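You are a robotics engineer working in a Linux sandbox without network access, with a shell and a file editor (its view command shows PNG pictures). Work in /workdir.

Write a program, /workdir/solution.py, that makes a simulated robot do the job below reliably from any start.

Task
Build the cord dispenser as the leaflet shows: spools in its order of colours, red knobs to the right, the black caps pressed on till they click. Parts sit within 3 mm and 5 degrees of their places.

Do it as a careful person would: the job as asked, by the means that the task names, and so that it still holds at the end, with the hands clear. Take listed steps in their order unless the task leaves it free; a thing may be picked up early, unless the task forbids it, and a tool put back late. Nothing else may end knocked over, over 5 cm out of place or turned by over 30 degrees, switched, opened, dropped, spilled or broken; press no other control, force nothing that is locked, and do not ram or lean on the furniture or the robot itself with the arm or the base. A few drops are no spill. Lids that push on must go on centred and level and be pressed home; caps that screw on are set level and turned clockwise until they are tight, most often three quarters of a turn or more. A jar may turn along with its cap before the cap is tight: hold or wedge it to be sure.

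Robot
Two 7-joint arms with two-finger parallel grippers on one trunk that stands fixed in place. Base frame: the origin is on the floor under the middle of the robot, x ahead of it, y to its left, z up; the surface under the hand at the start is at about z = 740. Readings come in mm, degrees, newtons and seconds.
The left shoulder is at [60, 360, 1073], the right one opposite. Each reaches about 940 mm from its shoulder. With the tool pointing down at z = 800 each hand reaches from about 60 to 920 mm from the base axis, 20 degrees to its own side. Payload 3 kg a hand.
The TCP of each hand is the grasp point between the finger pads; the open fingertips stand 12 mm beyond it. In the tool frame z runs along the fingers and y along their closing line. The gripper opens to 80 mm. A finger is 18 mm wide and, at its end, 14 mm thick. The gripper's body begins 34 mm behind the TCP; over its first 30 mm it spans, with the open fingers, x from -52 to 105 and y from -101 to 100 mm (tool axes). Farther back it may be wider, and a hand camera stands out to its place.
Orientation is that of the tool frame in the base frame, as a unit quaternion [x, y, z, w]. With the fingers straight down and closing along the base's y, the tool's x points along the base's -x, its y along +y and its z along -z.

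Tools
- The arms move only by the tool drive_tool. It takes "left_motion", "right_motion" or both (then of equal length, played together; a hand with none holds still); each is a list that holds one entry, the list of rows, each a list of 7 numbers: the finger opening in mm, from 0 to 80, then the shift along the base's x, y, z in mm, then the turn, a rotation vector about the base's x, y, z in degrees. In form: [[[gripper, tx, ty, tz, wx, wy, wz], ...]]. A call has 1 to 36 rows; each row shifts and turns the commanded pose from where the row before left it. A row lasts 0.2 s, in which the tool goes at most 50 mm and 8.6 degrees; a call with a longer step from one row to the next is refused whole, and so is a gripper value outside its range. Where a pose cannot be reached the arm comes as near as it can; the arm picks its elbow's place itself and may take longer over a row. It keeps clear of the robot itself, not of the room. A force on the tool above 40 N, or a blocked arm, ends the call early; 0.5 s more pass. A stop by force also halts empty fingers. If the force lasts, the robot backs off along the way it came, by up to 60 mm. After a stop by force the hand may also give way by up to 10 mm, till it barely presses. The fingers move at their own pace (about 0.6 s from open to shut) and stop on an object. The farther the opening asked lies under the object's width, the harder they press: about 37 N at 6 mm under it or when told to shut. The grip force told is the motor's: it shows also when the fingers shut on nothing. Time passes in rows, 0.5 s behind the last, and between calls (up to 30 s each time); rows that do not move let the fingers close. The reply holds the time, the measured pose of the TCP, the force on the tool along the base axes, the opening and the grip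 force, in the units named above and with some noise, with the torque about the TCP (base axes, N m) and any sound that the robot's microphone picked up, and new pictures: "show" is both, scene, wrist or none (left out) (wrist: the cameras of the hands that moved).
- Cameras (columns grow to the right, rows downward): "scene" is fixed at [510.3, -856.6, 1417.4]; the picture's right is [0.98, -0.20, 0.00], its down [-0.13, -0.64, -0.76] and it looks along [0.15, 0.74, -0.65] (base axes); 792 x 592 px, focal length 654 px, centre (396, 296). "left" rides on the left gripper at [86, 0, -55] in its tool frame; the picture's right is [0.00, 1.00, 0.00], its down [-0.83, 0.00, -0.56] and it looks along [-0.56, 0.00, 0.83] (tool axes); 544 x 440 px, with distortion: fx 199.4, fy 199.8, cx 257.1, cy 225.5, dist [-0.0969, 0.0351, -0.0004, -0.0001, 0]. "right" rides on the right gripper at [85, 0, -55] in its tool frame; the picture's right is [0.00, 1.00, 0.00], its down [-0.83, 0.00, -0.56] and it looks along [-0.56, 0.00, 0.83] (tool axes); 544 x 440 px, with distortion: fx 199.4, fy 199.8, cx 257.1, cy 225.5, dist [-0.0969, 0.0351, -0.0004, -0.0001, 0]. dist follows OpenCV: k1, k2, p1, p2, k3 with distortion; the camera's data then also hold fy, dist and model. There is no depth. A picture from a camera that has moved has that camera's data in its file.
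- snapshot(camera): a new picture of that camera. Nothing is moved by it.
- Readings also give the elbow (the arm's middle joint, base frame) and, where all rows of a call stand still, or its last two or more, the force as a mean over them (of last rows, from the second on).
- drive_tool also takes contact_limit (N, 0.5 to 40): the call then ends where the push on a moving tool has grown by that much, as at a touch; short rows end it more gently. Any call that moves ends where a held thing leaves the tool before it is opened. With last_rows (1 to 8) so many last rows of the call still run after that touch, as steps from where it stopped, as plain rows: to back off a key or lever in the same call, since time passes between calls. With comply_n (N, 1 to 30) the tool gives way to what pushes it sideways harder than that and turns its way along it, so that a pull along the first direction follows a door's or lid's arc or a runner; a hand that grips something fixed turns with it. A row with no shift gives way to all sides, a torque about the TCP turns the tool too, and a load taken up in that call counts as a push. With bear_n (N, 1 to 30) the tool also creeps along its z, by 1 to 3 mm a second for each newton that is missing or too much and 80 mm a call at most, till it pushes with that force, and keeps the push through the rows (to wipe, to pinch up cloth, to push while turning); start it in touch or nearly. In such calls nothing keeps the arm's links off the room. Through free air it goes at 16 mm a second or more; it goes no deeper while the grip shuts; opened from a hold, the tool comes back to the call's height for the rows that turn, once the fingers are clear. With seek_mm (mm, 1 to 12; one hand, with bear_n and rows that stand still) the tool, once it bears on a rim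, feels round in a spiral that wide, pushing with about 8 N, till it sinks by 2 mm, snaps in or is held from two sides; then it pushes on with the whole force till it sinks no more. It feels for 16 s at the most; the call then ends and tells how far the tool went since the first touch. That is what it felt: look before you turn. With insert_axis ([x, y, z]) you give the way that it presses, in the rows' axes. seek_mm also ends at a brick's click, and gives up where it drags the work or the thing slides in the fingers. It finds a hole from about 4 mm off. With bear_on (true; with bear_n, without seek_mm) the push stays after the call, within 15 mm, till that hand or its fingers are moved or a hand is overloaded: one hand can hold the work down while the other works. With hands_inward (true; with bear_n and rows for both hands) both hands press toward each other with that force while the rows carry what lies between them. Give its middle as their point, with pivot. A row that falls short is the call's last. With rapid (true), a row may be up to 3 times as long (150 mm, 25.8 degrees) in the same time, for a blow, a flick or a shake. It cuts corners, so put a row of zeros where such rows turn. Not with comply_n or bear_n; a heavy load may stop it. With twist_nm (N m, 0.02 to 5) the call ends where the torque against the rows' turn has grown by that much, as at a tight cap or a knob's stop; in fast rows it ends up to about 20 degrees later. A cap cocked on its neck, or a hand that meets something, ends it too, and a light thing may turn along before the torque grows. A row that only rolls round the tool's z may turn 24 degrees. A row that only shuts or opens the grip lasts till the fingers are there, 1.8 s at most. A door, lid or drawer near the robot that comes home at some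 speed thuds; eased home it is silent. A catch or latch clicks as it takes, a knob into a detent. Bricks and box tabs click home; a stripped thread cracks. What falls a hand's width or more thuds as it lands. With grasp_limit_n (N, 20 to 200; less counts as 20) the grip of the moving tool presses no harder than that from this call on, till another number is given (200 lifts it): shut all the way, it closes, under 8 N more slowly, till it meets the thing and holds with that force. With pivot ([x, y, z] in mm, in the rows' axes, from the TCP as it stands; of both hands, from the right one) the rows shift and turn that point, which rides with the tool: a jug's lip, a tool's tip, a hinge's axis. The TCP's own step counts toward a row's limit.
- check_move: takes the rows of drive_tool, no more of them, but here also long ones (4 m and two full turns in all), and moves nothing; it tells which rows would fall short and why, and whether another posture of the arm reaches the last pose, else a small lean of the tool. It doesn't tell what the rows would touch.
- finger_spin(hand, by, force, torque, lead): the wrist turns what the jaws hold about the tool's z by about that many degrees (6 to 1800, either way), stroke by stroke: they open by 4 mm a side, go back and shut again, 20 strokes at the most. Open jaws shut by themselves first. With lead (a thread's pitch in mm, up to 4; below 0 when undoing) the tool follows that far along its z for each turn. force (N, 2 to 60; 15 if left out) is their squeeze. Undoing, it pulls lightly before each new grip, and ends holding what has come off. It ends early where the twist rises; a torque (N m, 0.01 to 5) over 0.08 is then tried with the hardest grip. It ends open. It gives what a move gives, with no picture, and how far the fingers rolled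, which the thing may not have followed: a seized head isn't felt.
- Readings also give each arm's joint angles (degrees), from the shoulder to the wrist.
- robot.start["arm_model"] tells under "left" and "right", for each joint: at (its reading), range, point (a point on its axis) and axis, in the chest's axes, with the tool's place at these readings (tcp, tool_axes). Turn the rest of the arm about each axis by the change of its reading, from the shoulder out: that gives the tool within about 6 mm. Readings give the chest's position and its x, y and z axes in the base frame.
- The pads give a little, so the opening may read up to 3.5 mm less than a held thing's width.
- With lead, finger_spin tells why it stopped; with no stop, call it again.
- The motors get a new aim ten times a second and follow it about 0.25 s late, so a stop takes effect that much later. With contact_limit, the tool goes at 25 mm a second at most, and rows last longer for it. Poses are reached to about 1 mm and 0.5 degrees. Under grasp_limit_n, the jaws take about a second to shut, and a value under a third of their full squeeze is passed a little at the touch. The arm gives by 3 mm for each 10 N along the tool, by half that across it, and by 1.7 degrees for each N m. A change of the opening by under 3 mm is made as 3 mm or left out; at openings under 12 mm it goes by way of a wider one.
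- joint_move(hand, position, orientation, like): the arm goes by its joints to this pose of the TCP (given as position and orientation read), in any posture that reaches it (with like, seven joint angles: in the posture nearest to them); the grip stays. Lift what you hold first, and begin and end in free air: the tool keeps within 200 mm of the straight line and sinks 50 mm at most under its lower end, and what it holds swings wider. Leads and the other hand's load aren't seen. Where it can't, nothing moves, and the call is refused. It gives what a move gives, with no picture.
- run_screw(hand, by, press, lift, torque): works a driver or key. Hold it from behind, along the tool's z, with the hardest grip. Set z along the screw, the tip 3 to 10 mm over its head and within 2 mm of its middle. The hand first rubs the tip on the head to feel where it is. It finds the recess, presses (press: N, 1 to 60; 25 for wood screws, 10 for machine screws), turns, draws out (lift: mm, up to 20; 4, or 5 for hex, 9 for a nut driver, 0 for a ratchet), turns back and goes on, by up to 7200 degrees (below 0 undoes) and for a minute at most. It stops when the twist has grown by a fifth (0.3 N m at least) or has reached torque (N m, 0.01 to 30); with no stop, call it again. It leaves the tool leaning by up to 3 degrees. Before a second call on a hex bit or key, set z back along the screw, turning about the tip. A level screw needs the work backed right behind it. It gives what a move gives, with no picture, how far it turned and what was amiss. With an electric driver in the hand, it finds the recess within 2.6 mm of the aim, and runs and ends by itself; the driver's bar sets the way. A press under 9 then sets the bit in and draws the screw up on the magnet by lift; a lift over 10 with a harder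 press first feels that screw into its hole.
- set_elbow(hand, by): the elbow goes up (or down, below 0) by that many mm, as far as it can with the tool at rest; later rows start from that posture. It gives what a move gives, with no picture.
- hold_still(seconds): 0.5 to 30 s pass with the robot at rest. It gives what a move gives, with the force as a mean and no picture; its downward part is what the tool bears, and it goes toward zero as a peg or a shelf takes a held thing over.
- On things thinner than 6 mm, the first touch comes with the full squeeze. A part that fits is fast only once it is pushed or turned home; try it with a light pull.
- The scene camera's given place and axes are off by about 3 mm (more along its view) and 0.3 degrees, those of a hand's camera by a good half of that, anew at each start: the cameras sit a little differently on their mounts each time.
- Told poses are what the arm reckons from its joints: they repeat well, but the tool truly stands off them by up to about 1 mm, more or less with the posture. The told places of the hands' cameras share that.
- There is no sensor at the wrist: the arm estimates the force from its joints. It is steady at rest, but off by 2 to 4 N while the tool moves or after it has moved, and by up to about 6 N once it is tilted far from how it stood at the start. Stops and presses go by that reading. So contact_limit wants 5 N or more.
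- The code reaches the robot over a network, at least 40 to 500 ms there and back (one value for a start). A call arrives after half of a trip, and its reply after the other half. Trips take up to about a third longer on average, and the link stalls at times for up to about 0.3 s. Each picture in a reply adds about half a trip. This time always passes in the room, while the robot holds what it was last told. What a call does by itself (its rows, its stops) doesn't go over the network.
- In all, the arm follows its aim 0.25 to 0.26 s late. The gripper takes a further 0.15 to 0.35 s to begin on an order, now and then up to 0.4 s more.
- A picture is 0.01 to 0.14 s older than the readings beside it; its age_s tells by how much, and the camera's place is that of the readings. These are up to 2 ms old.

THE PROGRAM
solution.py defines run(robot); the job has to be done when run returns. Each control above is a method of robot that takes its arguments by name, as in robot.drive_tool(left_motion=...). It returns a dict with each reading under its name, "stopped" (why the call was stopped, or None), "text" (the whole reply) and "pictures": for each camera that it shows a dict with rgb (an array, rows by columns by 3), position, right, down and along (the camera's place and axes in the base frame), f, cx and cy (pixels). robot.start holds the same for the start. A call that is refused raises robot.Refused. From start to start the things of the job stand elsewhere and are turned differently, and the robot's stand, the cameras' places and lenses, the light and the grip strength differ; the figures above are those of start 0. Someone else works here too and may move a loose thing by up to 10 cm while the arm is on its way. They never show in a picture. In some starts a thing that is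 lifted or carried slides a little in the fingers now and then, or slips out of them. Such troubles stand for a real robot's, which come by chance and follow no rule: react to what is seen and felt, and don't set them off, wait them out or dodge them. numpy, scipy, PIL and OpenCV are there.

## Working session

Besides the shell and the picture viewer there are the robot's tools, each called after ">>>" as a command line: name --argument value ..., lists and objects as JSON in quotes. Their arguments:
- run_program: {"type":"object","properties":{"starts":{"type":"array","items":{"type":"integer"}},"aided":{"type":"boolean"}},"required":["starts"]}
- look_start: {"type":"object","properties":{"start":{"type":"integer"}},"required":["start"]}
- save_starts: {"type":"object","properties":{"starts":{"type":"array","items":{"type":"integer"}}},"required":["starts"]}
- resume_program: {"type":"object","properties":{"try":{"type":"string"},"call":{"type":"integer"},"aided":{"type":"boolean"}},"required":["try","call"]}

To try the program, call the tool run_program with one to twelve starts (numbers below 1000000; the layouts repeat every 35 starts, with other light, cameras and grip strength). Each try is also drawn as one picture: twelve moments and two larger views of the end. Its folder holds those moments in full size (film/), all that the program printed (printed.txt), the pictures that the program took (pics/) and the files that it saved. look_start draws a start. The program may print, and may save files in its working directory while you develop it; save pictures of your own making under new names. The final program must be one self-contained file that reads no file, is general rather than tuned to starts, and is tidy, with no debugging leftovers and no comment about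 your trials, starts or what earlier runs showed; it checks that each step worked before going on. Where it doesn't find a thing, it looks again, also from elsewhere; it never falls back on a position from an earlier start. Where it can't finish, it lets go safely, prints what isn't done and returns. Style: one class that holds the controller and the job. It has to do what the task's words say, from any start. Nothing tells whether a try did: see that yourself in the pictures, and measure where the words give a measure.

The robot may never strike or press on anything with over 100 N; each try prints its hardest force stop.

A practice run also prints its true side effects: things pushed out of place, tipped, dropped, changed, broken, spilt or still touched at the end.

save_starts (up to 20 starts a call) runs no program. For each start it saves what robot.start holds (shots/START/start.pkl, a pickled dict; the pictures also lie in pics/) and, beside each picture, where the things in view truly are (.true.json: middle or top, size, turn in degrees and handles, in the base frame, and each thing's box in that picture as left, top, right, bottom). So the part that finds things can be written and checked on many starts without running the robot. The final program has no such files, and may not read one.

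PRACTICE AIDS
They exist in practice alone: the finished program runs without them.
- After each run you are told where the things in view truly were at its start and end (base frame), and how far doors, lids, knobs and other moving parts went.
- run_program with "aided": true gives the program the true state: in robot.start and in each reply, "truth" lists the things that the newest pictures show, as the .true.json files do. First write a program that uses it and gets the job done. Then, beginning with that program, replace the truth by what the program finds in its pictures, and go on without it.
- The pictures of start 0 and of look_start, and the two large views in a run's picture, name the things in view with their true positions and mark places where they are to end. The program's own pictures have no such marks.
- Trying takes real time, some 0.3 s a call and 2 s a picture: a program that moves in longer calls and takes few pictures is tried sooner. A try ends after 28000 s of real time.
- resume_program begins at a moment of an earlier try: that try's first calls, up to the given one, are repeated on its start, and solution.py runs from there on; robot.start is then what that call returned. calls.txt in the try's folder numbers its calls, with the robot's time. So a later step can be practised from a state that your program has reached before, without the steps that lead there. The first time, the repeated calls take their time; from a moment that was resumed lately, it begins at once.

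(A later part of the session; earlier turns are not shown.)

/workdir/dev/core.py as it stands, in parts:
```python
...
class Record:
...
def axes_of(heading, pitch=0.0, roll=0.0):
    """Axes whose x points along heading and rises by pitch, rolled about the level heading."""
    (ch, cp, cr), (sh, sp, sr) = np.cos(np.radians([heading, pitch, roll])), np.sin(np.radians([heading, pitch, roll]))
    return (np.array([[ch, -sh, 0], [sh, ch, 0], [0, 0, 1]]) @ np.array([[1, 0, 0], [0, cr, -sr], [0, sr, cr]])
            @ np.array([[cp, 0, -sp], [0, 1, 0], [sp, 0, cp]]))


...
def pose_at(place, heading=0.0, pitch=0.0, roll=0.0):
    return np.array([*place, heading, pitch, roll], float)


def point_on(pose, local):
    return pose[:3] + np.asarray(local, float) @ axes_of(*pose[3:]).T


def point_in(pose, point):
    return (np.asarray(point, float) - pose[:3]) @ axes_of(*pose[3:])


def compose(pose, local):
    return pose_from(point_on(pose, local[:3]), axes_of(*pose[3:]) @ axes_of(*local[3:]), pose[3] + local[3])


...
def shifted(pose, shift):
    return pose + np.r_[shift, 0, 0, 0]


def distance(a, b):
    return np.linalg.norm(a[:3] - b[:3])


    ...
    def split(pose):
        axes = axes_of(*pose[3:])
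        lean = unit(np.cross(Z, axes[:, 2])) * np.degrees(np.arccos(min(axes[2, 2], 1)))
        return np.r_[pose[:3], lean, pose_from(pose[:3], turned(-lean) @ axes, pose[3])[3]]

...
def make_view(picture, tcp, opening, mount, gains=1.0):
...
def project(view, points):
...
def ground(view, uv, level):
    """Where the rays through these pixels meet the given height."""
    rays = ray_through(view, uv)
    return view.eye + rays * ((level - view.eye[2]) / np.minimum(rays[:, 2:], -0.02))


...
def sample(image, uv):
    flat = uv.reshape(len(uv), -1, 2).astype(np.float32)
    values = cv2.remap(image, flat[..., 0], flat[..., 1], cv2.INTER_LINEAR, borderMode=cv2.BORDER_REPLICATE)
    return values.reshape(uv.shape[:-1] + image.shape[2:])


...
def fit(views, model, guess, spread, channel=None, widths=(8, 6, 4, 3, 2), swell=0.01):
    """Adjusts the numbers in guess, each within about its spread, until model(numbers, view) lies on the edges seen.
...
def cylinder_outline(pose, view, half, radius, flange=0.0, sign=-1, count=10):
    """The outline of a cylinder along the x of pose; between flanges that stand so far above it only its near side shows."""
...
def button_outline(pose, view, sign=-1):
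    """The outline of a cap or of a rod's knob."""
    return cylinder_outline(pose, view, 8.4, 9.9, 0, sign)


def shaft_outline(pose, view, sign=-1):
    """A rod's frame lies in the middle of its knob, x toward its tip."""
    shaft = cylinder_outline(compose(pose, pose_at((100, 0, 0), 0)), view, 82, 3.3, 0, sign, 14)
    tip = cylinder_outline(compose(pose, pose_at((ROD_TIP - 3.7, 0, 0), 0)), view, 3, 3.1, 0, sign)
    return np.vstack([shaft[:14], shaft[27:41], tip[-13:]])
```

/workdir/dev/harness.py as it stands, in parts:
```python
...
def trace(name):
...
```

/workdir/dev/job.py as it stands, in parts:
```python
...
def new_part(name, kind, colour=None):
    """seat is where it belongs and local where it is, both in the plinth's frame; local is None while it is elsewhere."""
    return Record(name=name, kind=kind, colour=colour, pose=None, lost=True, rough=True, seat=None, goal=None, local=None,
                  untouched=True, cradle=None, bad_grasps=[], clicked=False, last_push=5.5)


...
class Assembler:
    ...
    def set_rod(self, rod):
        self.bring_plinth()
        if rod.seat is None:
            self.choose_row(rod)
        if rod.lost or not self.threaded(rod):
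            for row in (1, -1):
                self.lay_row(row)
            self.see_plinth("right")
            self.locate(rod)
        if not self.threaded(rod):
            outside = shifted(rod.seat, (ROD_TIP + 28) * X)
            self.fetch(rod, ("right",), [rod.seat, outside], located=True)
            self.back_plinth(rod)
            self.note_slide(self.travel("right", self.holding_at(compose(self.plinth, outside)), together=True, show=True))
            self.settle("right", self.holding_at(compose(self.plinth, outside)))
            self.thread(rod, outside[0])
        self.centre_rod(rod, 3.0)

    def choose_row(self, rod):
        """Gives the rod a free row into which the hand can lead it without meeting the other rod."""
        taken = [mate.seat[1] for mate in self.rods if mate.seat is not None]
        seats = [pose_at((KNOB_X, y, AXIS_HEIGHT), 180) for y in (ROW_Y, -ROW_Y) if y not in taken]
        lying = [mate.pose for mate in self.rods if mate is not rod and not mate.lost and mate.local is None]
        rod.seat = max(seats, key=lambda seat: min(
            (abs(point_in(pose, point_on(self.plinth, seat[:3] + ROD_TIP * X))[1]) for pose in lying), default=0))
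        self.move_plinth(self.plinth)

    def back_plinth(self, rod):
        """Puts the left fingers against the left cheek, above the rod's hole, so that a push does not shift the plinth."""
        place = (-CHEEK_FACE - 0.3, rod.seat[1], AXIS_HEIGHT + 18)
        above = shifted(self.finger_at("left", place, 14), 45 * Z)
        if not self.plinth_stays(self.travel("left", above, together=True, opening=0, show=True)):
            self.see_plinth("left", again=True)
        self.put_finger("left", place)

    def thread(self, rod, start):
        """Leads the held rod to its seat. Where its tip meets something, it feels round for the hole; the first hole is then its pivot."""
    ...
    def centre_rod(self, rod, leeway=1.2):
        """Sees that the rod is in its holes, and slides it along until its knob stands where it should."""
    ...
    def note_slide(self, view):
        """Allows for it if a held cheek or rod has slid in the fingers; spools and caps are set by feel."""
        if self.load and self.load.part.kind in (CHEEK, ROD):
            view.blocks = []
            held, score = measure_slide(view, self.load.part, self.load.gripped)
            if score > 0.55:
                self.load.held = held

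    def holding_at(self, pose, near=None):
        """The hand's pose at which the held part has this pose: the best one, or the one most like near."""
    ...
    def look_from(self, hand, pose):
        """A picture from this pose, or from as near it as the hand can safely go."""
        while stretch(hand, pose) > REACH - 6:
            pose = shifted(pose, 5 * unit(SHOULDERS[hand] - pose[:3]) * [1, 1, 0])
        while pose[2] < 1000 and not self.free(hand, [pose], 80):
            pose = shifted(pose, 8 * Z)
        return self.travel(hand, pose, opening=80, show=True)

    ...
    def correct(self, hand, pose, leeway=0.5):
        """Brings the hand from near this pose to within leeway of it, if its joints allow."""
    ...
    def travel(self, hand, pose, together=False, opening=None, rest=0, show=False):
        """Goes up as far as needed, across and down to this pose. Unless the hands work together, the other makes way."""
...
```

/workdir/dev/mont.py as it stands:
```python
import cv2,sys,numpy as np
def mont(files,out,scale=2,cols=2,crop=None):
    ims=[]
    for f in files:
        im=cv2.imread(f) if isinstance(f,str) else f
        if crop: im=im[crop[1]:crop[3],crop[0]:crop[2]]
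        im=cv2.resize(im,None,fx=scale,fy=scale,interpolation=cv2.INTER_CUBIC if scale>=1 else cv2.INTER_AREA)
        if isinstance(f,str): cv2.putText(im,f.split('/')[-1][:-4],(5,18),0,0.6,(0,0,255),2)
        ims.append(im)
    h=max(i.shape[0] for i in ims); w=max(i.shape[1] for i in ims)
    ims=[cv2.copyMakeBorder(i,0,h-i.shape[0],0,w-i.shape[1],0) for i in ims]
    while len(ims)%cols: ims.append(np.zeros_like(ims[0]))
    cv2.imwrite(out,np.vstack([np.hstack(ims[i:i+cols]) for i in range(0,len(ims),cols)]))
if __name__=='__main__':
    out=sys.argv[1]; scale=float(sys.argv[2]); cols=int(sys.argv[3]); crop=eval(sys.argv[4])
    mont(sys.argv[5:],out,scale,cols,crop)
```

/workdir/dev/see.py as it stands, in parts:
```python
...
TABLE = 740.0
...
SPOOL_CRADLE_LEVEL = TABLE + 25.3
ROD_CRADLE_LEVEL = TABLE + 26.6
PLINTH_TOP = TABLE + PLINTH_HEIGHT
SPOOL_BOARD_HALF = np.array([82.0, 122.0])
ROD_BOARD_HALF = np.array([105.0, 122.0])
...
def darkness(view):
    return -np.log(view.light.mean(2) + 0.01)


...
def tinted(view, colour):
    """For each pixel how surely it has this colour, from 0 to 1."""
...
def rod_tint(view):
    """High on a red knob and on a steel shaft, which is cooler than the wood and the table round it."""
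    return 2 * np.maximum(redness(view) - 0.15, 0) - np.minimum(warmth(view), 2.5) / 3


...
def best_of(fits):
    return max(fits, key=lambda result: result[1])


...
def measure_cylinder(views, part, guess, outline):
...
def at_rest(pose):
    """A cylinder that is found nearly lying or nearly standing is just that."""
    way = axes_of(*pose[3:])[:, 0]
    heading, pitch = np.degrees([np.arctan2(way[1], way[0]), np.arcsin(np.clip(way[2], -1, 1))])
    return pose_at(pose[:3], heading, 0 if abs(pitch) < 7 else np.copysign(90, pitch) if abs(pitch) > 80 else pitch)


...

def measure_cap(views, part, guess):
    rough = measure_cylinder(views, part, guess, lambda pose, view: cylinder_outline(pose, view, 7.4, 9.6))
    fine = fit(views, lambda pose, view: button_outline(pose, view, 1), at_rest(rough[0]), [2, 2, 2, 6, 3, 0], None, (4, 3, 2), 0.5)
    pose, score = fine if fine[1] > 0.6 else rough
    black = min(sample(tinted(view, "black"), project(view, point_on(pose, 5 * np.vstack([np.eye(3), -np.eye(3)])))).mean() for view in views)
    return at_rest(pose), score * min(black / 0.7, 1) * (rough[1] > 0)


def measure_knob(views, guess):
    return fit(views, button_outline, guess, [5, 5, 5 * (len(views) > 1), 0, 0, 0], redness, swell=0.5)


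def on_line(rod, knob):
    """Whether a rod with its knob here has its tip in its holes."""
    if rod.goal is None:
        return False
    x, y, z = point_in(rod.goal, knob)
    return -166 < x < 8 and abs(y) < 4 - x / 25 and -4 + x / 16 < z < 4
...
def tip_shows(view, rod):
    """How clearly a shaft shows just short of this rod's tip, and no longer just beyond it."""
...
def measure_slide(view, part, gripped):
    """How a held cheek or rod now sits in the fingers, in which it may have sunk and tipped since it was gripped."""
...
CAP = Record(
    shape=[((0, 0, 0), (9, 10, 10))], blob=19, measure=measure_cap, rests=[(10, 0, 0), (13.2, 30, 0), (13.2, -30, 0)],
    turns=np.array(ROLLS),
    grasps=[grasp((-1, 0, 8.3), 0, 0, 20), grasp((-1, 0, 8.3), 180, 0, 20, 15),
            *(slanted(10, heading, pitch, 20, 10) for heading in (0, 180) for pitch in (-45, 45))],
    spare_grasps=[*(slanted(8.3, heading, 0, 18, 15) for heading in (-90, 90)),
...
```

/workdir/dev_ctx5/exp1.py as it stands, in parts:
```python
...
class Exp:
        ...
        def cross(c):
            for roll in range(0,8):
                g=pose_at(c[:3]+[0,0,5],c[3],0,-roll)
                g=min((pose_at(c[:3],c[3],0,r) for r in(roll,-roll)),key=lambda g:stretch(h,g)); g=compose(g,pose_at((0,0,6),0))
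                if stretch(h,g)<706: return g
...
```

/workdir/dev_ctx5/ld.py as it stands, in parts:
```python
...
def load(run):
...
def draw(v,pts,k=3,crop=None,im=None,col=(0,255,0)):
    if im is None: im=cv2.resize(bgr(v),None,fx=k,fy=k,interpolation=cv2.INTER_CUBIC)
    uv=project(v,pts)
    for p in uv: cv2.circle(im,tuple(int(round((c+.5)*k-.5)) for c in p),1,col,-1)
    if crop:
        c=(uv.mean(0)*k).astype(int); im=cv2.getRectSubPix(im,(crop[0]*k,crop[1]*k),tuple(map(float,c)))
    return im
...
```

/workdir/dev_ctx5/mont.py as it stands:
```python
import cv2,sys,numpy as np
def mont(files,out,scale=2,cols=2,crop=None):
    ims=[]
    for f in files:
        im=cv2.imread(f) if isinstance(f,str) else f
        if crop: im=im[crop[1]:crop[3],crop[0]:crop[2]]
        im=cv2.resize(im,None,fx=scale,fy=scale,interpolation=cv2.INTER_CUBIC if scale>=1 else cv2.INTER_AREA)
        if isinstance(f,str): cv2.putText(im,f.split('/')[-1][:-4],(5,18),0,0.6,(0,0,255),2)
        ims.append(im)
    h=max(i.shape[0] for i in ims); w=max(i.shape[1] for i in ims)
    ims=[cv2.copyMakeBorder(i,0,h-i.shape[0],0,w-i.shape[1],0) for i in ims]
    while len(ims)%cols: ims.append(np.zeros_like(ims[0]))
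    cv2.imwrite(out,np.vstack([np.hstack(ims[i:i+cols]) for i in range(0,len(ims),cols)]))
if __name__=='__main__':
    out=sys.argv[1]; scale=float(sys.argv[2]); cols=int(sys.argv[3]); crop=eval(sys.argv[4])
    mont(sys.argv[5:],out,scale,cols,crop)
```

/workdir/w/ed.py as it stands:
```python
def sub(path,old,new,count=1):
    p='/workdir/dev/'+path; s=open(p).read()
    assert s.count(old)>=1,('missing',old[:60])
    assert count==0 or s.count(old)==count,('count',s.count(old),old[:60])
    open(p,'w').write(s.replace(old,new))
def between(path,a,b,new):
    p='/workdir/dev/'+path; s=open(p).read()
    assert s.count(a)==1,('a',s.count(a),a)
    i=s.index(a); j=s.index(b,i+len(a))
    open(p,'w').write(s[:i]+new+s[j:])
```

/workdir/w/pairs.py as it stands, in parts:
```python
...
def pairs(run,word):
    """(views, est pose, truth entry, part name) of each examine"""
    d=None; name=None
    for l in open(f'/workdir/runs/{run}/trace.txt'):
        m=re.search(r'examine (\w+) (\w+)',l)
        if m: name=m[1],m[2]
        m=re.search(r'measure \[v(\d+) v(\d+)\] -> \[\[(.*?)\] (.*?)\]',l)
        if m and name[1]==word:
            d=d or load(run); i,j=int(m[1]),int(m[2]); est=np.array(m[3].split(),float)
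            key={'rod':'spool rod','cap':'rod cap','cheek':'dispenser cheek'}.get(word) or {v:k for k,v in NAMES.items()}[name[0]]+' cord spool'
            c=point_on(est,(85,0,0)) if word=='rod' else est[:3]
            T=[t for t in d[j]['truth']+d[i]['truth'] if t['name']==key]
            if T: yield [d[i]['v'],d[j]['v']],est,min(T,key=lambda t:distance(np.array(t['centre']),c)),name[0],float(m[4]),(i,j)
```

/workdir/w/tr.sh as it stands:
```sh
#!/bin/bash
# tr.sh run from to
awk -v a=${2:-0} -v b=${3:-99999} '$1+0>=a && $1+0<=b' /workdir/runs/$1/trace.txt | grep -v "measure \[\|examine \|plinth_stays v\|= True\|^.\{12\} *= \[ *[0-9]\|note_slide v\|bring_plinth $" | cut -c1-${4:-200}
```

```bash
cd /workdir; bash w/tr.sh 043_start41 277 300 200 | grep -v "see_plinth"; echo; bash w/tr.sh 043_start43 253 275 200| grep -v "see_plinth"; echo;  bash w/tr.sh 043_start47 180 250 190 | grep -v "see_plinth\|OFF"
```

```text
 279  775.1   = [v96 v97] plinth [671.3 -28.5 767.3 -91.5] true-est [ 0.7 -0.5 -0.5] red [-46.2 -28.   14.5   0. ] orange [ -2.  -28.   14.5   0. ] yellow [ 44.5 -28.   14.5   0. ] green [-43.7  28.  
 279  775.1  fetch second cap [left] [[-91.2  28.   13.9   0.    0.    0. ] [-109.2   28.    13.9    0.     0.     0. ]]
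 279  775.1   locate second cap
 281  783.4     facing_bore left [647.5 127.7 758.  -92.2   9.3   0. ]
 282  785.8    =  [647.5 127.7 758.  -92.2   9.3   0. ] true-est [-0.8 -0.5  3.2] yaw 1.0 tilt 90
 282  785.8   close_on second cap plan(left [-1.   0.   8.3  0.   0.   0. ] at [647.6 130.  766.  -92.2   9.3   0. ] cost 6)
 286  795.4    SETBACK the fingers did not get hold of the second cap
 286  795.4 recover 
 288  798.4 set_cap second cap second rod
 290  804.4   = [v101 v102] plinth [671.3 -28.7 767.4 -91.5] true-est [ 0.7 -0.3 -0.5] red [-46.2 -28.   14.5   0. ] orange [ -1.9 -28.   14.5   0. ] yellow [ 44.5 -28.   14.5   0. ] green [-43.7  28.
 290  804.4  fetch second cap [left] [[-91.2  28.   13.9   0.    0.    0. ] [-109.2   28.    13.9    0.     0.     0. ]]
 290  804.4   locate second cap
 292  812.8     facing_bore left [646.7 128.7 760.6 -89.    0.    0. ]
 293  815.1    =  [646.7 128.7 760.6 -89.    0.    0. ] true-est [-0.3  0.3  0.4] yaw 179.0 tilt 90
 293  815.1   close_on second cap plan(left [-1.   0.   8.3  0.   0.   0. ] at [646.7 129.7 768.9 -89.    0.    0. ] cost 31)
 296  821.7    =  w 19.0
 297  823.0   = left
 298  825.6   =  held-gripped [ 0.  0.  0.  0. -0.  0.] true-est [-0.6  0.6  1. ] yaw 175.0 tilt 90
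 298  825.6  put_finger right [99.8 28.  13.9]

 255  649.2   = [v77 v78] plinth [689.4 -19.2 768.2 -90.4] true-est [0.6 0.2 0.4] red [-46.3 -28.   14.5   0. ] orange [  0.5 -28.   14.5   0. ] yellow [ 45.6 -28.   14.5   0. ] green [-45.4  28.   14
 255  649.2  fetch second cap [left] [[-91.2  28.   13.9   0.    0.    0. ] [-109.2   28.    13.9    0.     0.     0. ]]
 255  649.2   locate second cap
 257  655.7     facing_bore left [696.5 128.2 759.   86.3  -7.8   0. ]
 258  657.8    =  [696.5 128.2 759.  266.3   7.8   0. ] true-est [-1.5 -0.6  2.2] yaw 0.0 tilt 90
 258  657.8   close_on second cap plan(left [-1.   0.   8.3  0.   0.   0. ] at [696.6 130.3 767.1 -93.7   7.8   0. ] cost 5)
 262  666.8    SETBACK the fingers did not get hold of the second cap
 262  666.8 recover 
 264  669.4 set_cap second cap second rod
 266  675.1   = [v82 v83] plinth [689.6 -19.  768.1 -90.4] true-est [0.4 0.  0.4] red [-46.4 -28.   14.5   0. ] orange [  0.3 -28.   14.5   0. ] yellow [ 45.3 -28.   14.5   0. ] green [-45.4  28.   14
 266  675.1  fetch second cap [left] [[-91.2  28.   13.9   0.    0.    0. ] [-109.2   28.    13.9    0.     0.     0. ]]
 266  675.1   locate second cap
 268  681.9     facing_bore left [696.1 128.5 761.1 -91.4   0.    0. ]
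 269  684.1    =  [696.1 128.5 761.1 -91.4   0.    0. ] true-est [-0.5 -0.1 -0.1] yaw 177.0 tilt 90
 269  684.1   close_on second cap plan(left [-1.   0.   8.3  0.   0.   0. ] at [696.1 129.5 769.4 -91.4   0.    0. ] cost 31)
 273  691.5    =  w 19.1
 274  692.7   = left
 275  694.9   =  held-gripped [ 0.  0.  0.  0. -0.  0.] true-est [-0.3 -0.3  0.1] yaw 178.0 tilt 90
 275  694.9  put_finger right [99.8 28.  13.9]

 180  482.7   =  [ 690.9 -542.9  766.6   95.     0.     0. ] true-est [-0.7  0.5  0.4] yaw -175.0 tilt 90
 180  482.7  fetch second rod [right] [[ 88.8  28.   13.9 180.    0.    0. ] [295.8  28.   13.9 180.    0.    0. ]]
 180  482.7   close_on second rod plan(right [ -7.   0.   3. 180. -50.   0.] at [ 691.5 -549.9  769.6  -85.   -50.     0. ] cost 29)
 184  495.3    =  w 18.8
 185  496.5   = right
 185  496.5  back_plinth second rod
 186  500.3   put_finger left [-78.30 28.00 31.90]
 191  510.0   measure_slide v66  -> [[  -0.9    0.3   -7.2 -179.3  -60.4    0. ] 0.65]
 191  510.0   =  held-gripped [ -0.6  -0.3  -1.1   0.4 -10.5  -0.5] true-est [-2.2 -0.6 16.1] yaw 179.0 tilt 90
 196  516.8  thread second rod 295.80
 198  523.3     right [ 637.7 -339.9  785.9  -91.4  -60.1   -0.4] F [-4.7, 1.1, 1.9] w 18.8 stopped in row 10 (right hand): the force on the tool changed by as mu 
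 200  526.7     right [ 638.1 -329.   786.1  -91.4  -60.7   -0.7] F [-3.5, 1.4, 1.0] w 18.8 stopped in row 7 (right hand): the force on the tool changed by as muc 
 202  530.4     right [ 637.7 -313.7  789.   -91.4  -59.1   -0.5] F [-2.1, 3.2, 5.4] w 18.8 stopped in row 7 (right hand): the force on the tool changed by as muc 
 204  533.0     right [ 637.3 -315.3  788.8  -91.2  -58.9   -0.6] F [-5.4, 0.6, 2.5] w 18.8 stopped in row 3 (right hand): the force on the tool changed by as muc 
 206  536.1     right [ 638.1 -318.6  788.8  -91.8  -58.9   -0.2] F [-4.2, -0.2, 2.2] w 18.8 stopped in row 3 (right hand): the force on the tool changed by as muc 
 208  539.3     right [ 637.6 -319.8  789.2  -91.4  -59.1   -1.2] F [-7.2, 1.4, 8.2] w 18.8 stopped in row 4 (right hand): the force on the tool changed by as muc 
 210  542.4     right [ 635.1 -320.9  788.5  -92.4  -59.4   -0.7] F [-3.3, -0.2, 1.9] w 18.8 stopped in row 4 (right hand): the force on the tool changed by as muc 
 212  546.0     right [ 636.2 -314.   785.4  -92.4  -60.5   -0.5] F [-3.4, 0.6, 1.4] w 18.8 stopped in row 6 (right hand): the force on the tool changed by as muc 
 214  549.3     right [ 639.5 -307.9  788.1  -90.5  -59.5   -0.7] F [-3.6, 1.0, -0.1] w 18.8 stopped in row 5 (right hand): the force on the tool changed by as muc 
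 216  552.2     right [ 637.  -308.2  781.9  -91.7  -61.8   -0.5] F [-4.0, 0.9, 2.3] w 18.8 stopped in row 4 (right hand): the force on the tool changed by as muc 
 218  556.2     right [ 636.9 -289.8  788.7  -90.8  -59.1   -0.6] F [-3.4, 0.7, 1.0] w 18.8 stopped in row 8 (right hand): the force on the tool changed by as muc 
 219  563.2   SETBACK the rod does not go through
 219  563.2 recover 
 219  563.2  set_down [ 690.9 -542.9  766.6   95.     0.     0. ]
 220  566.6    measure_slide v67  -> [[  -0.5    0.2   -7.1 -179.7  -66.1    0. ] 0.46]
 220  566.6    =  held-gripped [ -0.6  -0.3  -1.1   0.4 -10.5  -0.5] true-est [-6.1 -0.2 33.5] yaw -110.0 tilt 68
 224  572.6     right [ 691.5 -549.9  774.5  -85.2  -60.2   -0.8] F [-4.3, 0.8, 0.9] w 18.8 stopped in row 5 (right hand): the force on the tool changed by as muc 
 224  572.6   let_go [ 690.9 -542.9  766.6   95.     0.     0. ]
 227  579.4 set_rod second rod
 229  584.8   = [v68 v69] plinth [ 611.8 -123.7  767.5  -91.5] true-est [1.2 0.7 0.5] red [-47.5 -28.   14.5   0. ] orange [  1.4 -28.   14.5   0. ] yellow [ 45.7 -28.   14.5   0. ] green [-
 232  598.7   = [v70 v71] plinth [ 612.7 -121.9  768.8  -91.1] true-est [ 0.3 -1.1  0.1] red [-47.  -28.   14.5   0. ] orange [  1.9 -28.   14.5   0. ] yellow [ 46.2 -28.   14.5   0. ] green
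 232  598.7  locate second rod
 234  607.4   =  [ 695.  -539.7  762.6  103.8    7.3    0. ] true-est [-1.2 -0.9 -5.3] yaw -161.0 tilt 85
 234  607.4  fetch second rod [right] [[ 88.8  28.   13.9 180.    0.    0. ] [295.8  28.   13.9 180.    0.    0. ]]
 234  607.4   close_on second rod plan(right [ -7.   0.   3. 180. -50.   0.] at [ 696.6 -546.8  764.6  -76.8  -57.3    4. ] cost 36)
 237  617.9      right [ 697.6 -546.7  771.5  -77.3  -56.6    3.8] F [-3.6, 1.1, 1.5] w 30.2 stopped in row 12 (right hand): the force on the tool changed by as mu 
 238  620.5    SETBACK the fingers did not get hold of the second rod
 238  620.5 recover 
 240  623.1 set_rod second rod
 242  630.5   = [v74 v75] plinth [ 611.9 -123.6  767.5  -91.5] true-est [1.1 0.6 0.5] red [-47.5 -28.   14.5   0. ] orange [  1.3 -28.   14.5   0. ] yellow [ 45.6 -28.   14.5   0. ] green [-
 245  644.0   = [v76 v77] plinth [ 612.8 -122.   768.9  -91.1] true-est [ 0.2 -1.   0.1] red [-46.9 -28.   14.5   0. ] orange [  1.7 -28.   14.5   0. ] yellow [ 46.2 -28.   14.5   0. ] green
 245  644.0  locate second rod
 247  651.5   =  [ 700.5 -540.1  762.9  108.3    7.9    0. ] true-est [-0.4 -2.2 -6.5] yaw -158.0 tilt 86
 247  651.5  fetch second rod [right] [[ 88.8  28.   13.9 180.    0.    0. ] [295.8  28.   13.9 180.    0.    0. ]]
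 247  651.5   close_on second rod plan(right [ -7.    0.    3.5 180.  -42.    0. ] at [ 702.5 -547.2  765.4  -72.3  -49.9    4. ] cost 87)
```

```bash
cd /workdir; cat >> dev/ld.py <<'E'
def views(run,*ns):
    D=pickle.load(open(f'/workdir/runs/{run}/data.pkl','rb')); out=[]
    for n in ns:
        e=D[n]; r=e['read'];h=e['h']; v=make_view(e['pic'],r[h+'_position'],r[h+'_grip_width'],e['mount'],e['gains']); v.e=e; out.append(v)
    return out
E
cat > w/q.py <<'E'
import sys; sys.path.insert(0,'/workdir/dev')
from ld import *
view,=views('043_start47',66); gripped=view.e['load']['gripped']
down = -axes_of(*view.hand[3:])[2] * [1, 0, 1]
def held(sunk, tipped, ahead=0.0, aside=0.0, askew=0.0):
    return compose(pose_at(sunk * down + ahead * np.cross(Y, down) + aside * Y, askew, tipped), gripped)
def model(numbers, view):
    pose = compose(view.hand, held(*numbers))
    return np.vstack([button_outline(pose, view,0), shaft_outline(pose, view,0)])
def ch(view): return np.dstack([rod_tint(view),darkness(view)/2])
for t in (0, -2, 2, 4, 7, 10, 13, 16):
    n,s=fit([view], model, [0, t, 0, 0, 0], [0.5, 2, 0.5, 0.7, 0.5], ch, (6, 4, 3, 2), 0.3); print(t,n,round(s,2),tip_shows(view, compose(view.hand, held(*n))))
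im=draw(view,model([0,0],view)[:,:3],2)
ims=[im[:500,400:640]]
for run,n in (('043_start41',98),('043_start43',79)):
    for v in views(run,n,n+1):
        t=[t for t in v.e['read']['truth'] if t['name']=='rod cap' and t['centre'][2]<770][0]
        ims.append(cv2.copyMakeBorder(draw(v,np.array([t['centre']]),4,(70,70)),0,220,0,0,0))
cv2.imwrite('/workdir/w/a.png',np.hstack(ims))
E
python3 w/q.py; grep "measure \[v98\|measure \[v79" runs/043_start4[13]/trace.txt
```

```text
0 [ 0.14 -0.17 -0.06 -0.25 -0.09] 0.8 0.4058723
-2 [ 0.38 -4.15  0.03 -0.01  0.25] 0.78 0.10291207
2 [ 0.1  -0.17 -0.05 -0.25 -0.09] 0.79 0.4045611
4 [-0.03  0.07 -0.07 -0.2  -0.01] 0.68 0.36429864
7 [-0.37  1.96 -0.15  0.15  0.03] 0.69 0.053833127
10 [-0.1  10.47 -0.57  0.35  0.69] 0.68 0.6288103
13 [-0.1  10.86 -0.53  0.28  0.33] 0.71 0.47503024
16 [-0.06 11.38 -0.52  0.21 -0.  ] 0.64 0.29469562
runs/043_start41/trace.txt: 201  570.8     measure [v79 v80]  -> [[ 641.5 -136.9  783.2   88.5    0.     0. ] 0.93]
runs/043_start41/trace.txt: 281  783.4     measure [v98 v99]  -> [[647.5 127.7 758.  -92.2   9.3   0. ] 0.72]
runs/043_start43/trace.txt: 257  655.7     measure [v79 v80]  -> [[696.5 128.2 759.   86.3  -7.8   0. ] 0.78]
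```

View /workdir/w/a.png

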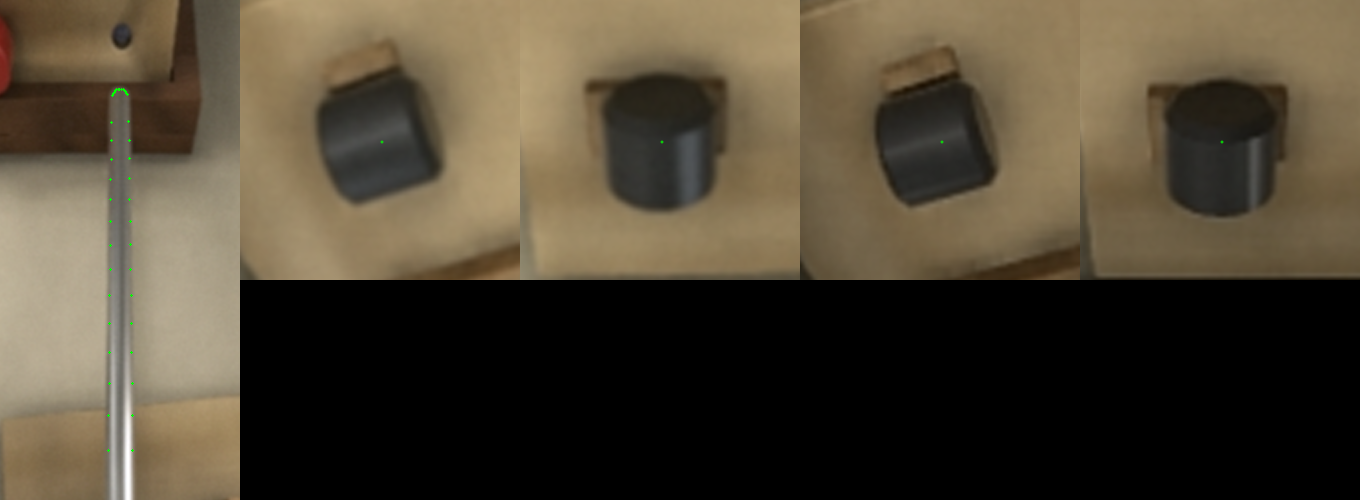

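```bash
cd /workdir; cat > w/q.py <<'E'
import sys; sys.path.insert(0,'/workdir/dev')
from ld import *
part=new_part('r',ROD,'red'); ims=[]
for run,call,tag,v,g,t in pickle.load(open('/workdir/w/rodviews.pkl','rb')):
    if tag=='set_down' and g[4]<-30:
        v.blocks=[]; h,sc=measure_slide(v,part,g); p=compose(v.hand,h)
        ims.append(draw(v,shaft_outline(p,v)[-13::6,:3],3,(40,70))); print(run,call,round(sc,2),point_in(p,t['centre'])-(85,0,0))
cv2.imwrite('/workdir/w/a.png',np.hstack(ims))
E
python3 w/q.py
```

```text
025_start1 203 0.81 [-0.08 -0.19  0.57]
025_start1 225 0.79 [-0.56 -0.21 -2.4 ]
025_start1 250 0.81 [ 0.11 -0.06 -3.  ]
025_start1 275 0.82 [0.3 0.2 0.4]
025_start1 300 0.81 [0.05 0.4  0.35]
025_start1 329 0.81 [-0.36  0.43  0.19]
025_start3 257 0.84 [-0.4  -0.67  0.53]
025_start3 282 0.9 [-0.6   0.3   0.86]
025_start3 307 0.91 [ 0.55 -0.27  1.15]
025_start3 330 0.88 [ 0.3  -0.52  0.59]
025_start3 354 0.91 [-0.48  0.05 -0.26]
028_start0 193 0.89 [0.78 0.6  0.2 ]
028_start4 235 0.79 [ 1.45 -0.35  0.31]
028_start4 260 0.82 [ 1.49 -0.65  0.64]
028_start4 285 0.74 [ 0.57 -0.44  0.54]
028_start5 189 0.73 [-0.03 -0.4  -2.37]
028_start5 214 0.76 [ 0.82 -0.34  0.54]
036_start26 341 0.94 [-0.74 -0.08 -0.74]
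```

View /workdir/w/a.png

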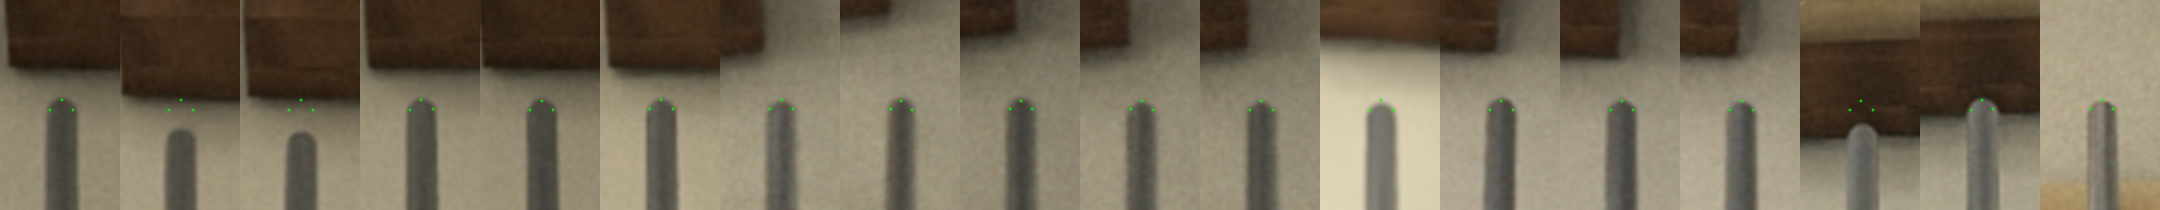

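```bash
cd /workdir/w; python3 - <<'E'
from ed import *
between('job.py','''            self.back_plinth(rod)
            self.note_slide(self.travel("right"''','''        self.centre_rod(rod, 3.0)''','''            self.line_up(rod, outside)
            self.thread(rod, outside[0])
''')
sub('job.py','''    def choose_row(self, rod):''','''    def line_up(self, rod, outside):
        """Brings the held rod before its hole. Whether it has tipped is seen behind the plinth, against the plain table."""
        def ready(shift=0 * Z):
            return shifted(self.holding_at(compose(self.plinth, outside)), shift)

        self.travel("right", ready(30 * Z))
        self.back_plinth(rod)
        self.note_slide(self.look_from("right", ready((110 - outside[1]) * X + 16 * Z)))
        self.travel("right", ready(), together=True, rest=2)
        self.correct("right", ready())

    def choose_row(self, rod):''')
E
cat bench.py; cat > t_cap.py <<'E'
import sys; sys.path.insert(0,'/workdir/dev')
from ld import *
import re,glob,os
if not os.path.exists('/workdir/w/capviews.pkl'):
    out=[]
    for f in sorted(glob.glob('/workdir/runs/0[34]*/trace.txt')):
        run=f.split('/')[-2]; L=open(f).read().split('\n'); pairs=[]; cap=False
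        for l in L:
            if ' locate ' in l: cap='cap' in l
            m=re.search(r'measure \[v(\d+) v(\d+)\]',l)
            if m and cap: pairs.append((int(m[1]),int(m[2])))
        if not pairs or not os.path.exists(f.replace('trace.txt','data.pkl')): continue
        try: V=views(run,*[n for p in pairs[:5] for n in p])
        except Exception: continue
        for a,b in zip(V[::2],V[1::2]):
            T=[t for t in b.e['read'].get('truth') or [] if t['name']=='rod cap' and t['centre'][2]>740]
            if not T: continue
            aim=ground(b,b.centre,761)[0]; t=min(T,key=lambda t:distance(np.array(t['centre']),aim))
            if distance(np.array(t['centre']),aim)<30:
                a.e=b.e=None; out.append((run,[a,b],t))
    pickle.dump(out,open('/workdir/w/capviews.pkl','wb'))
part=new_part('c',CAP,'black'); E=[]
for run,V,t in pickle.load(open('/workdir/w/capviews.pkl','rb')):
    p,s=measure_cap(V,part,pose_at(np.add(t['centre'],(2,-2,2)),0)); e=np.array(t['centre'])-p[:3]; E.append(e)
    if np.abs(e).max()>1.6 or abs(p[4])>0 or s<0.65: print(run,t['centre'],t['tilt'],'est',p,round(s,2),e)
print(len(E),np.median(E,0))
E
python3 t_cap.py
```

```text
"""Offline: random resting poses of a dropped part, and whether fetch finds a route."""
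import sys,time,collections; sys.path.insert(0,'/workdir/dev')
from harness import *
class Sim(Assembler):
    def locate(s,part): part.rough=False
    def pick(s,part,g): s.did.append(f'{part.name[4:7]}:{g.hand[0]}{g.grasp.pose[[0,2,3,4]].astype(int)}{"T" if g.opening<g.grasp.width+9 else ""}'); s.p=part; part.local=None
    def set_down(s,rest): s.p.pose=settled(s.p,rest); s.did.append(f'>{rest.astype(int)}')
    def slide_plinth(s,site): s.did+=['plinth',str((site-s.plinth)[:2].astype(int))]; s.move_plinth(site)
    def travel(s,hand,pose,**k): s.aim[hand]=pose
    def move(s,*a,**k): pass
    def drive(s,*a,**k): s.did+=['drag',str(sum(np.array(r[1:3]) for r,_ in list(a[0].values())[0]).astype(int))]
    def measured(s,hand): return s.aim[hand]
def level(s,p,r):
    for b,half,top in ((s.plinth,PLINTH_HALF,775),(s.spool_board,SPOOL_BOARD_HALF,750.8 if r>12 else 748),(s.rod_board,ROD_BOARD_HALF,748)):
        if (np.abs(point_in(b,p[:3])[:2])<half).all(): return top+r
    return 740+r
def drop(s,part,rng):
    ob=s.obstacles(lambda m:m is part,table=False); a=part.pose[:3].copy(); b=(part.goal if part.goal is not None else s.plinth)[:3]
    while 1:
        stand=rng.random()<{id(SPOOL):0.12,id(CAP):0.3}.get(id(part.kind),0)
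        r=(22.3 if stand else 14.5) if part.kind is SPOOL else 9 if stand else 10
        p=pose_at(a+(b-a)*rng.random()+rng.normal(0,30,3),rng.uniform(-180,180),rng.choice([90,-90])*stand-2.1*(part.kind is ROD)); p[2]=level(s,p,r)
        if part.kind is CHEEK:
            flat=rng.random()<0.7; r=4.5 if flat else 30.5; p=pose_at(p[:3],part.pose[3]+rng.normal(0,15),0,90*flat); p[2]=level(s,p,r)
        hit=lambda p: overlap(boxes_at(p,part.kind.shape,-0.6),ob)
        if hit(p) or point_in(s.table,p[:3])[0]<20: continue
        if rng.random()<0.7:
            w=axes_of(p[3])[:,1]*rng.choice([-1,1])*(0.3 if part.kind is CHEEK else 1)
            for _ in range(40):
                if hit(shifted(p,w)): break
                p=shifted(p,w)
        if abs(level(s,p,r)-p[2])<1 and point_in(s.table,p[:3])[0]>15: return p
def main(kind,n,seed=0):
    rng=np.random.default_rng(seed); cnt=collections.Counter(); t0=time.time()
    runs=['033_start%d'%i for i in (4,5,8,9,10,11,12)]
    for i in range(n):
        run=runs[i%7]; calls=[]
        for l in open(f'/workdir/runs/{run}/trace.txt'):
            if ' fetch ' in l and kind in l: calls.append((int(l.split()[0]),'the '+' '.join(l.split()[3:5])))
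        call,name=calls[rng.integers(len(calls))]
        s=state(run,call,'fetch'); s.table=compose(s.table,pose_at(point_in(s.table,(s.rod_board+s.spool_board)[:3]/2)*Y)); s.__class__=Sim; s.did=[]; part=next(p for p in s.parts if p.name==name)
        for p in s.standing():
            if p.rough and p.kind in(SPOOL,CAP): p.pose[3:]=s.spool_board[3:]; p.pose[2]=765.3 if p.kind is SPOOL else 761
        for p in s.parts:
            p.untouched=p.local is None and p is not part; p.cradle=None
        part.cradle=part.pose.copy() if kind!='cheek' else None
        for p,c in zip(s.spools.values(),getattr(s,'cradles',[])):
            if p is not part and kind=='spool': p.cradle=compose(s.spool_board,c)
        part.pose=p=drop(s,part,rng)
        hands,seats={'spool':(HANDS,[part.seat]),'cap':(('left',),None),'rod':(('right',),None),'cheek':(('right','left'),[part.seat])}[kind]
        if kind=='cap': seats=[shifted(part.seat,-2*X),shifted(part.seat,-20*X)]
        if kind=='rod': seats=[part.seat,shifted(part.seat,(ROD_TIP+28)*X)]
        t=time.time()
        try: s.fetch(part,hands,seats); r=f'ok{len(s.did)//2}'
        except Setback: r='FAIL'
        cnt[r]+=1
        if r=='FAIL' or '-v' in sys.argv: print(i,run,call,name,p,'plinth',point_in(s.plinth,p[:3])[:2],'board',point_in(s.spool_board,p[:3])[:2],r,' '.join(s.did)[:150],f'{time.time()-t:.1f}s')
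    print(cnt,f'{time.time()-t0:.0f}s')
if __name__=='__main__': main(sys.argv[1],int(sys.argv[2]))
033_start4 [699.0, 159.0, 761.0] 90 est [699.05 157.95 761.27  91.75   0.     0.  ] 0.61 [-0.05  1.05 -0.27]
036_start25 [645.0, -18.0, 761.0] 90 est [645.05 -19.43 761.51  91.92   9.39   0.  ] 0.74 [-0.05  1.43 -0.51]
036_start26 [724.0, 214.0, 761.0] 90 est [722.9  214.25 761.18  81.58   7.81   0.  ] 0.74 [ 1.1  -0.25 -0.18]
039_start22 [697.0, 130.0, 761.0] 90 est [697.38 129.03 759.36  88.62   0.     0.  ] 0.63 [-0.38  0.97  1.64]
043_start41 [646.0, 209.0, 761.0] 90 est [646.29 209.16 759.94  90.5    0.     0.  ] 0.63 [-0.29 -0.16  1.06]
043_start41 [647.0, 129.0, 761.0] 90 est [647.48 127.67 757.96  87.81  -9.34   0.  ] 0.72 [-0.48  1.33  3.04]
043_start43 [696.0, 130.0, 761.0] 90 est [696.52 128.09 758.9   87.04  -7.61   0.  ] 0.78 [-0.52  1.91  2.1 ]
71 [-0.05  0.35  0.05]
```

```bash
cd /workdir/w; python3 - <<'E'
from ed import *
between('see.py','def measure_cap(views, part, guess):','def measure_knob','''def measure_cap(views, part, guess):
    def refined(start, spread):
        return fit(views, lambda pose, view: button_outline(pose, view, 1), start, spread, None, (4, 3, 2), 0.5)

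    rough = measure_cylinder(views, part, guess, lambda pose, view: cylinder_outline(pose, view, 7.4, 9.6))
    start = at_rest(rough[0])
    fine = refined(start, [2, 2, 2, 6, 3, 0])
    if abs(start[2] - CAP_CRADLE_LEVEL) < 5 and abs(start[4]) < 20:
        pose, score = refined(pose_at((*start[:2], CAP_CRADLE_LEVEL), start[3]), [2, 2, 0, 6, 0, 0])
        fine = best_of([fine, (pose, score + 0.12)])
    pose, score = fine if fine[1] > 0.6 else rough
    core = point_on(pose, 5 * np.vstack([np.eye(3), -np.eye(3)]))
    black = min(sample(tinted(view, "black"), project(view, core)).mean() for view in views)
    return at_rest(pose), score * min(black / 0.7, 1) * (rough[1] > 0)


''')
sub('see.py','ROD_CRADLE_LEVEL = TABLE + 26.6\n','ROD_CRADLE_LEVEL = TABLE + 26.6\nCAP_CRADLE_LEVEL = TABLE + 21.1\n')
E
python3 t_cap.py
```

```text
71 [-0.01  0.23 -0.1 ]
```

```bash
cd /workdir; python3 -m pyflakes --version; python3 -m black --version; python3 -m ruff --version; which ruff black flake8 pylint; awk 'length>130 {print FILENAME": "FNR": "length}' dev/core.py dev/see.py dev/job.py | wc -l;  awk 'length>120' dev/core.py dev/see.py dev/job.py | wc -l; cp w/stub.py solution.py
```

```text
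24
82
python3.13: No module named pyflakes
python3.13: No module named black
python3.13: No module named ruff
which: no ruff in (/usr/local/sbin:/usr/local/bin:/usr/sbin:/usr/bin:/sbin:/bin)
which: no black in (/usr/local/sbin:/usr/local/bin:/usr/sbin:/usr/bin:/sbin:/bin)
which: no flake8 in (/usr/local/sbin:/usr/local/bin:/usr/sbin:/usr/bin:/sbin:/bin)
which: no pylint in (/usr/local/sbin:/usr/local/bin:/usr/sbin:/usr/bin:/sbin:/bin)
```

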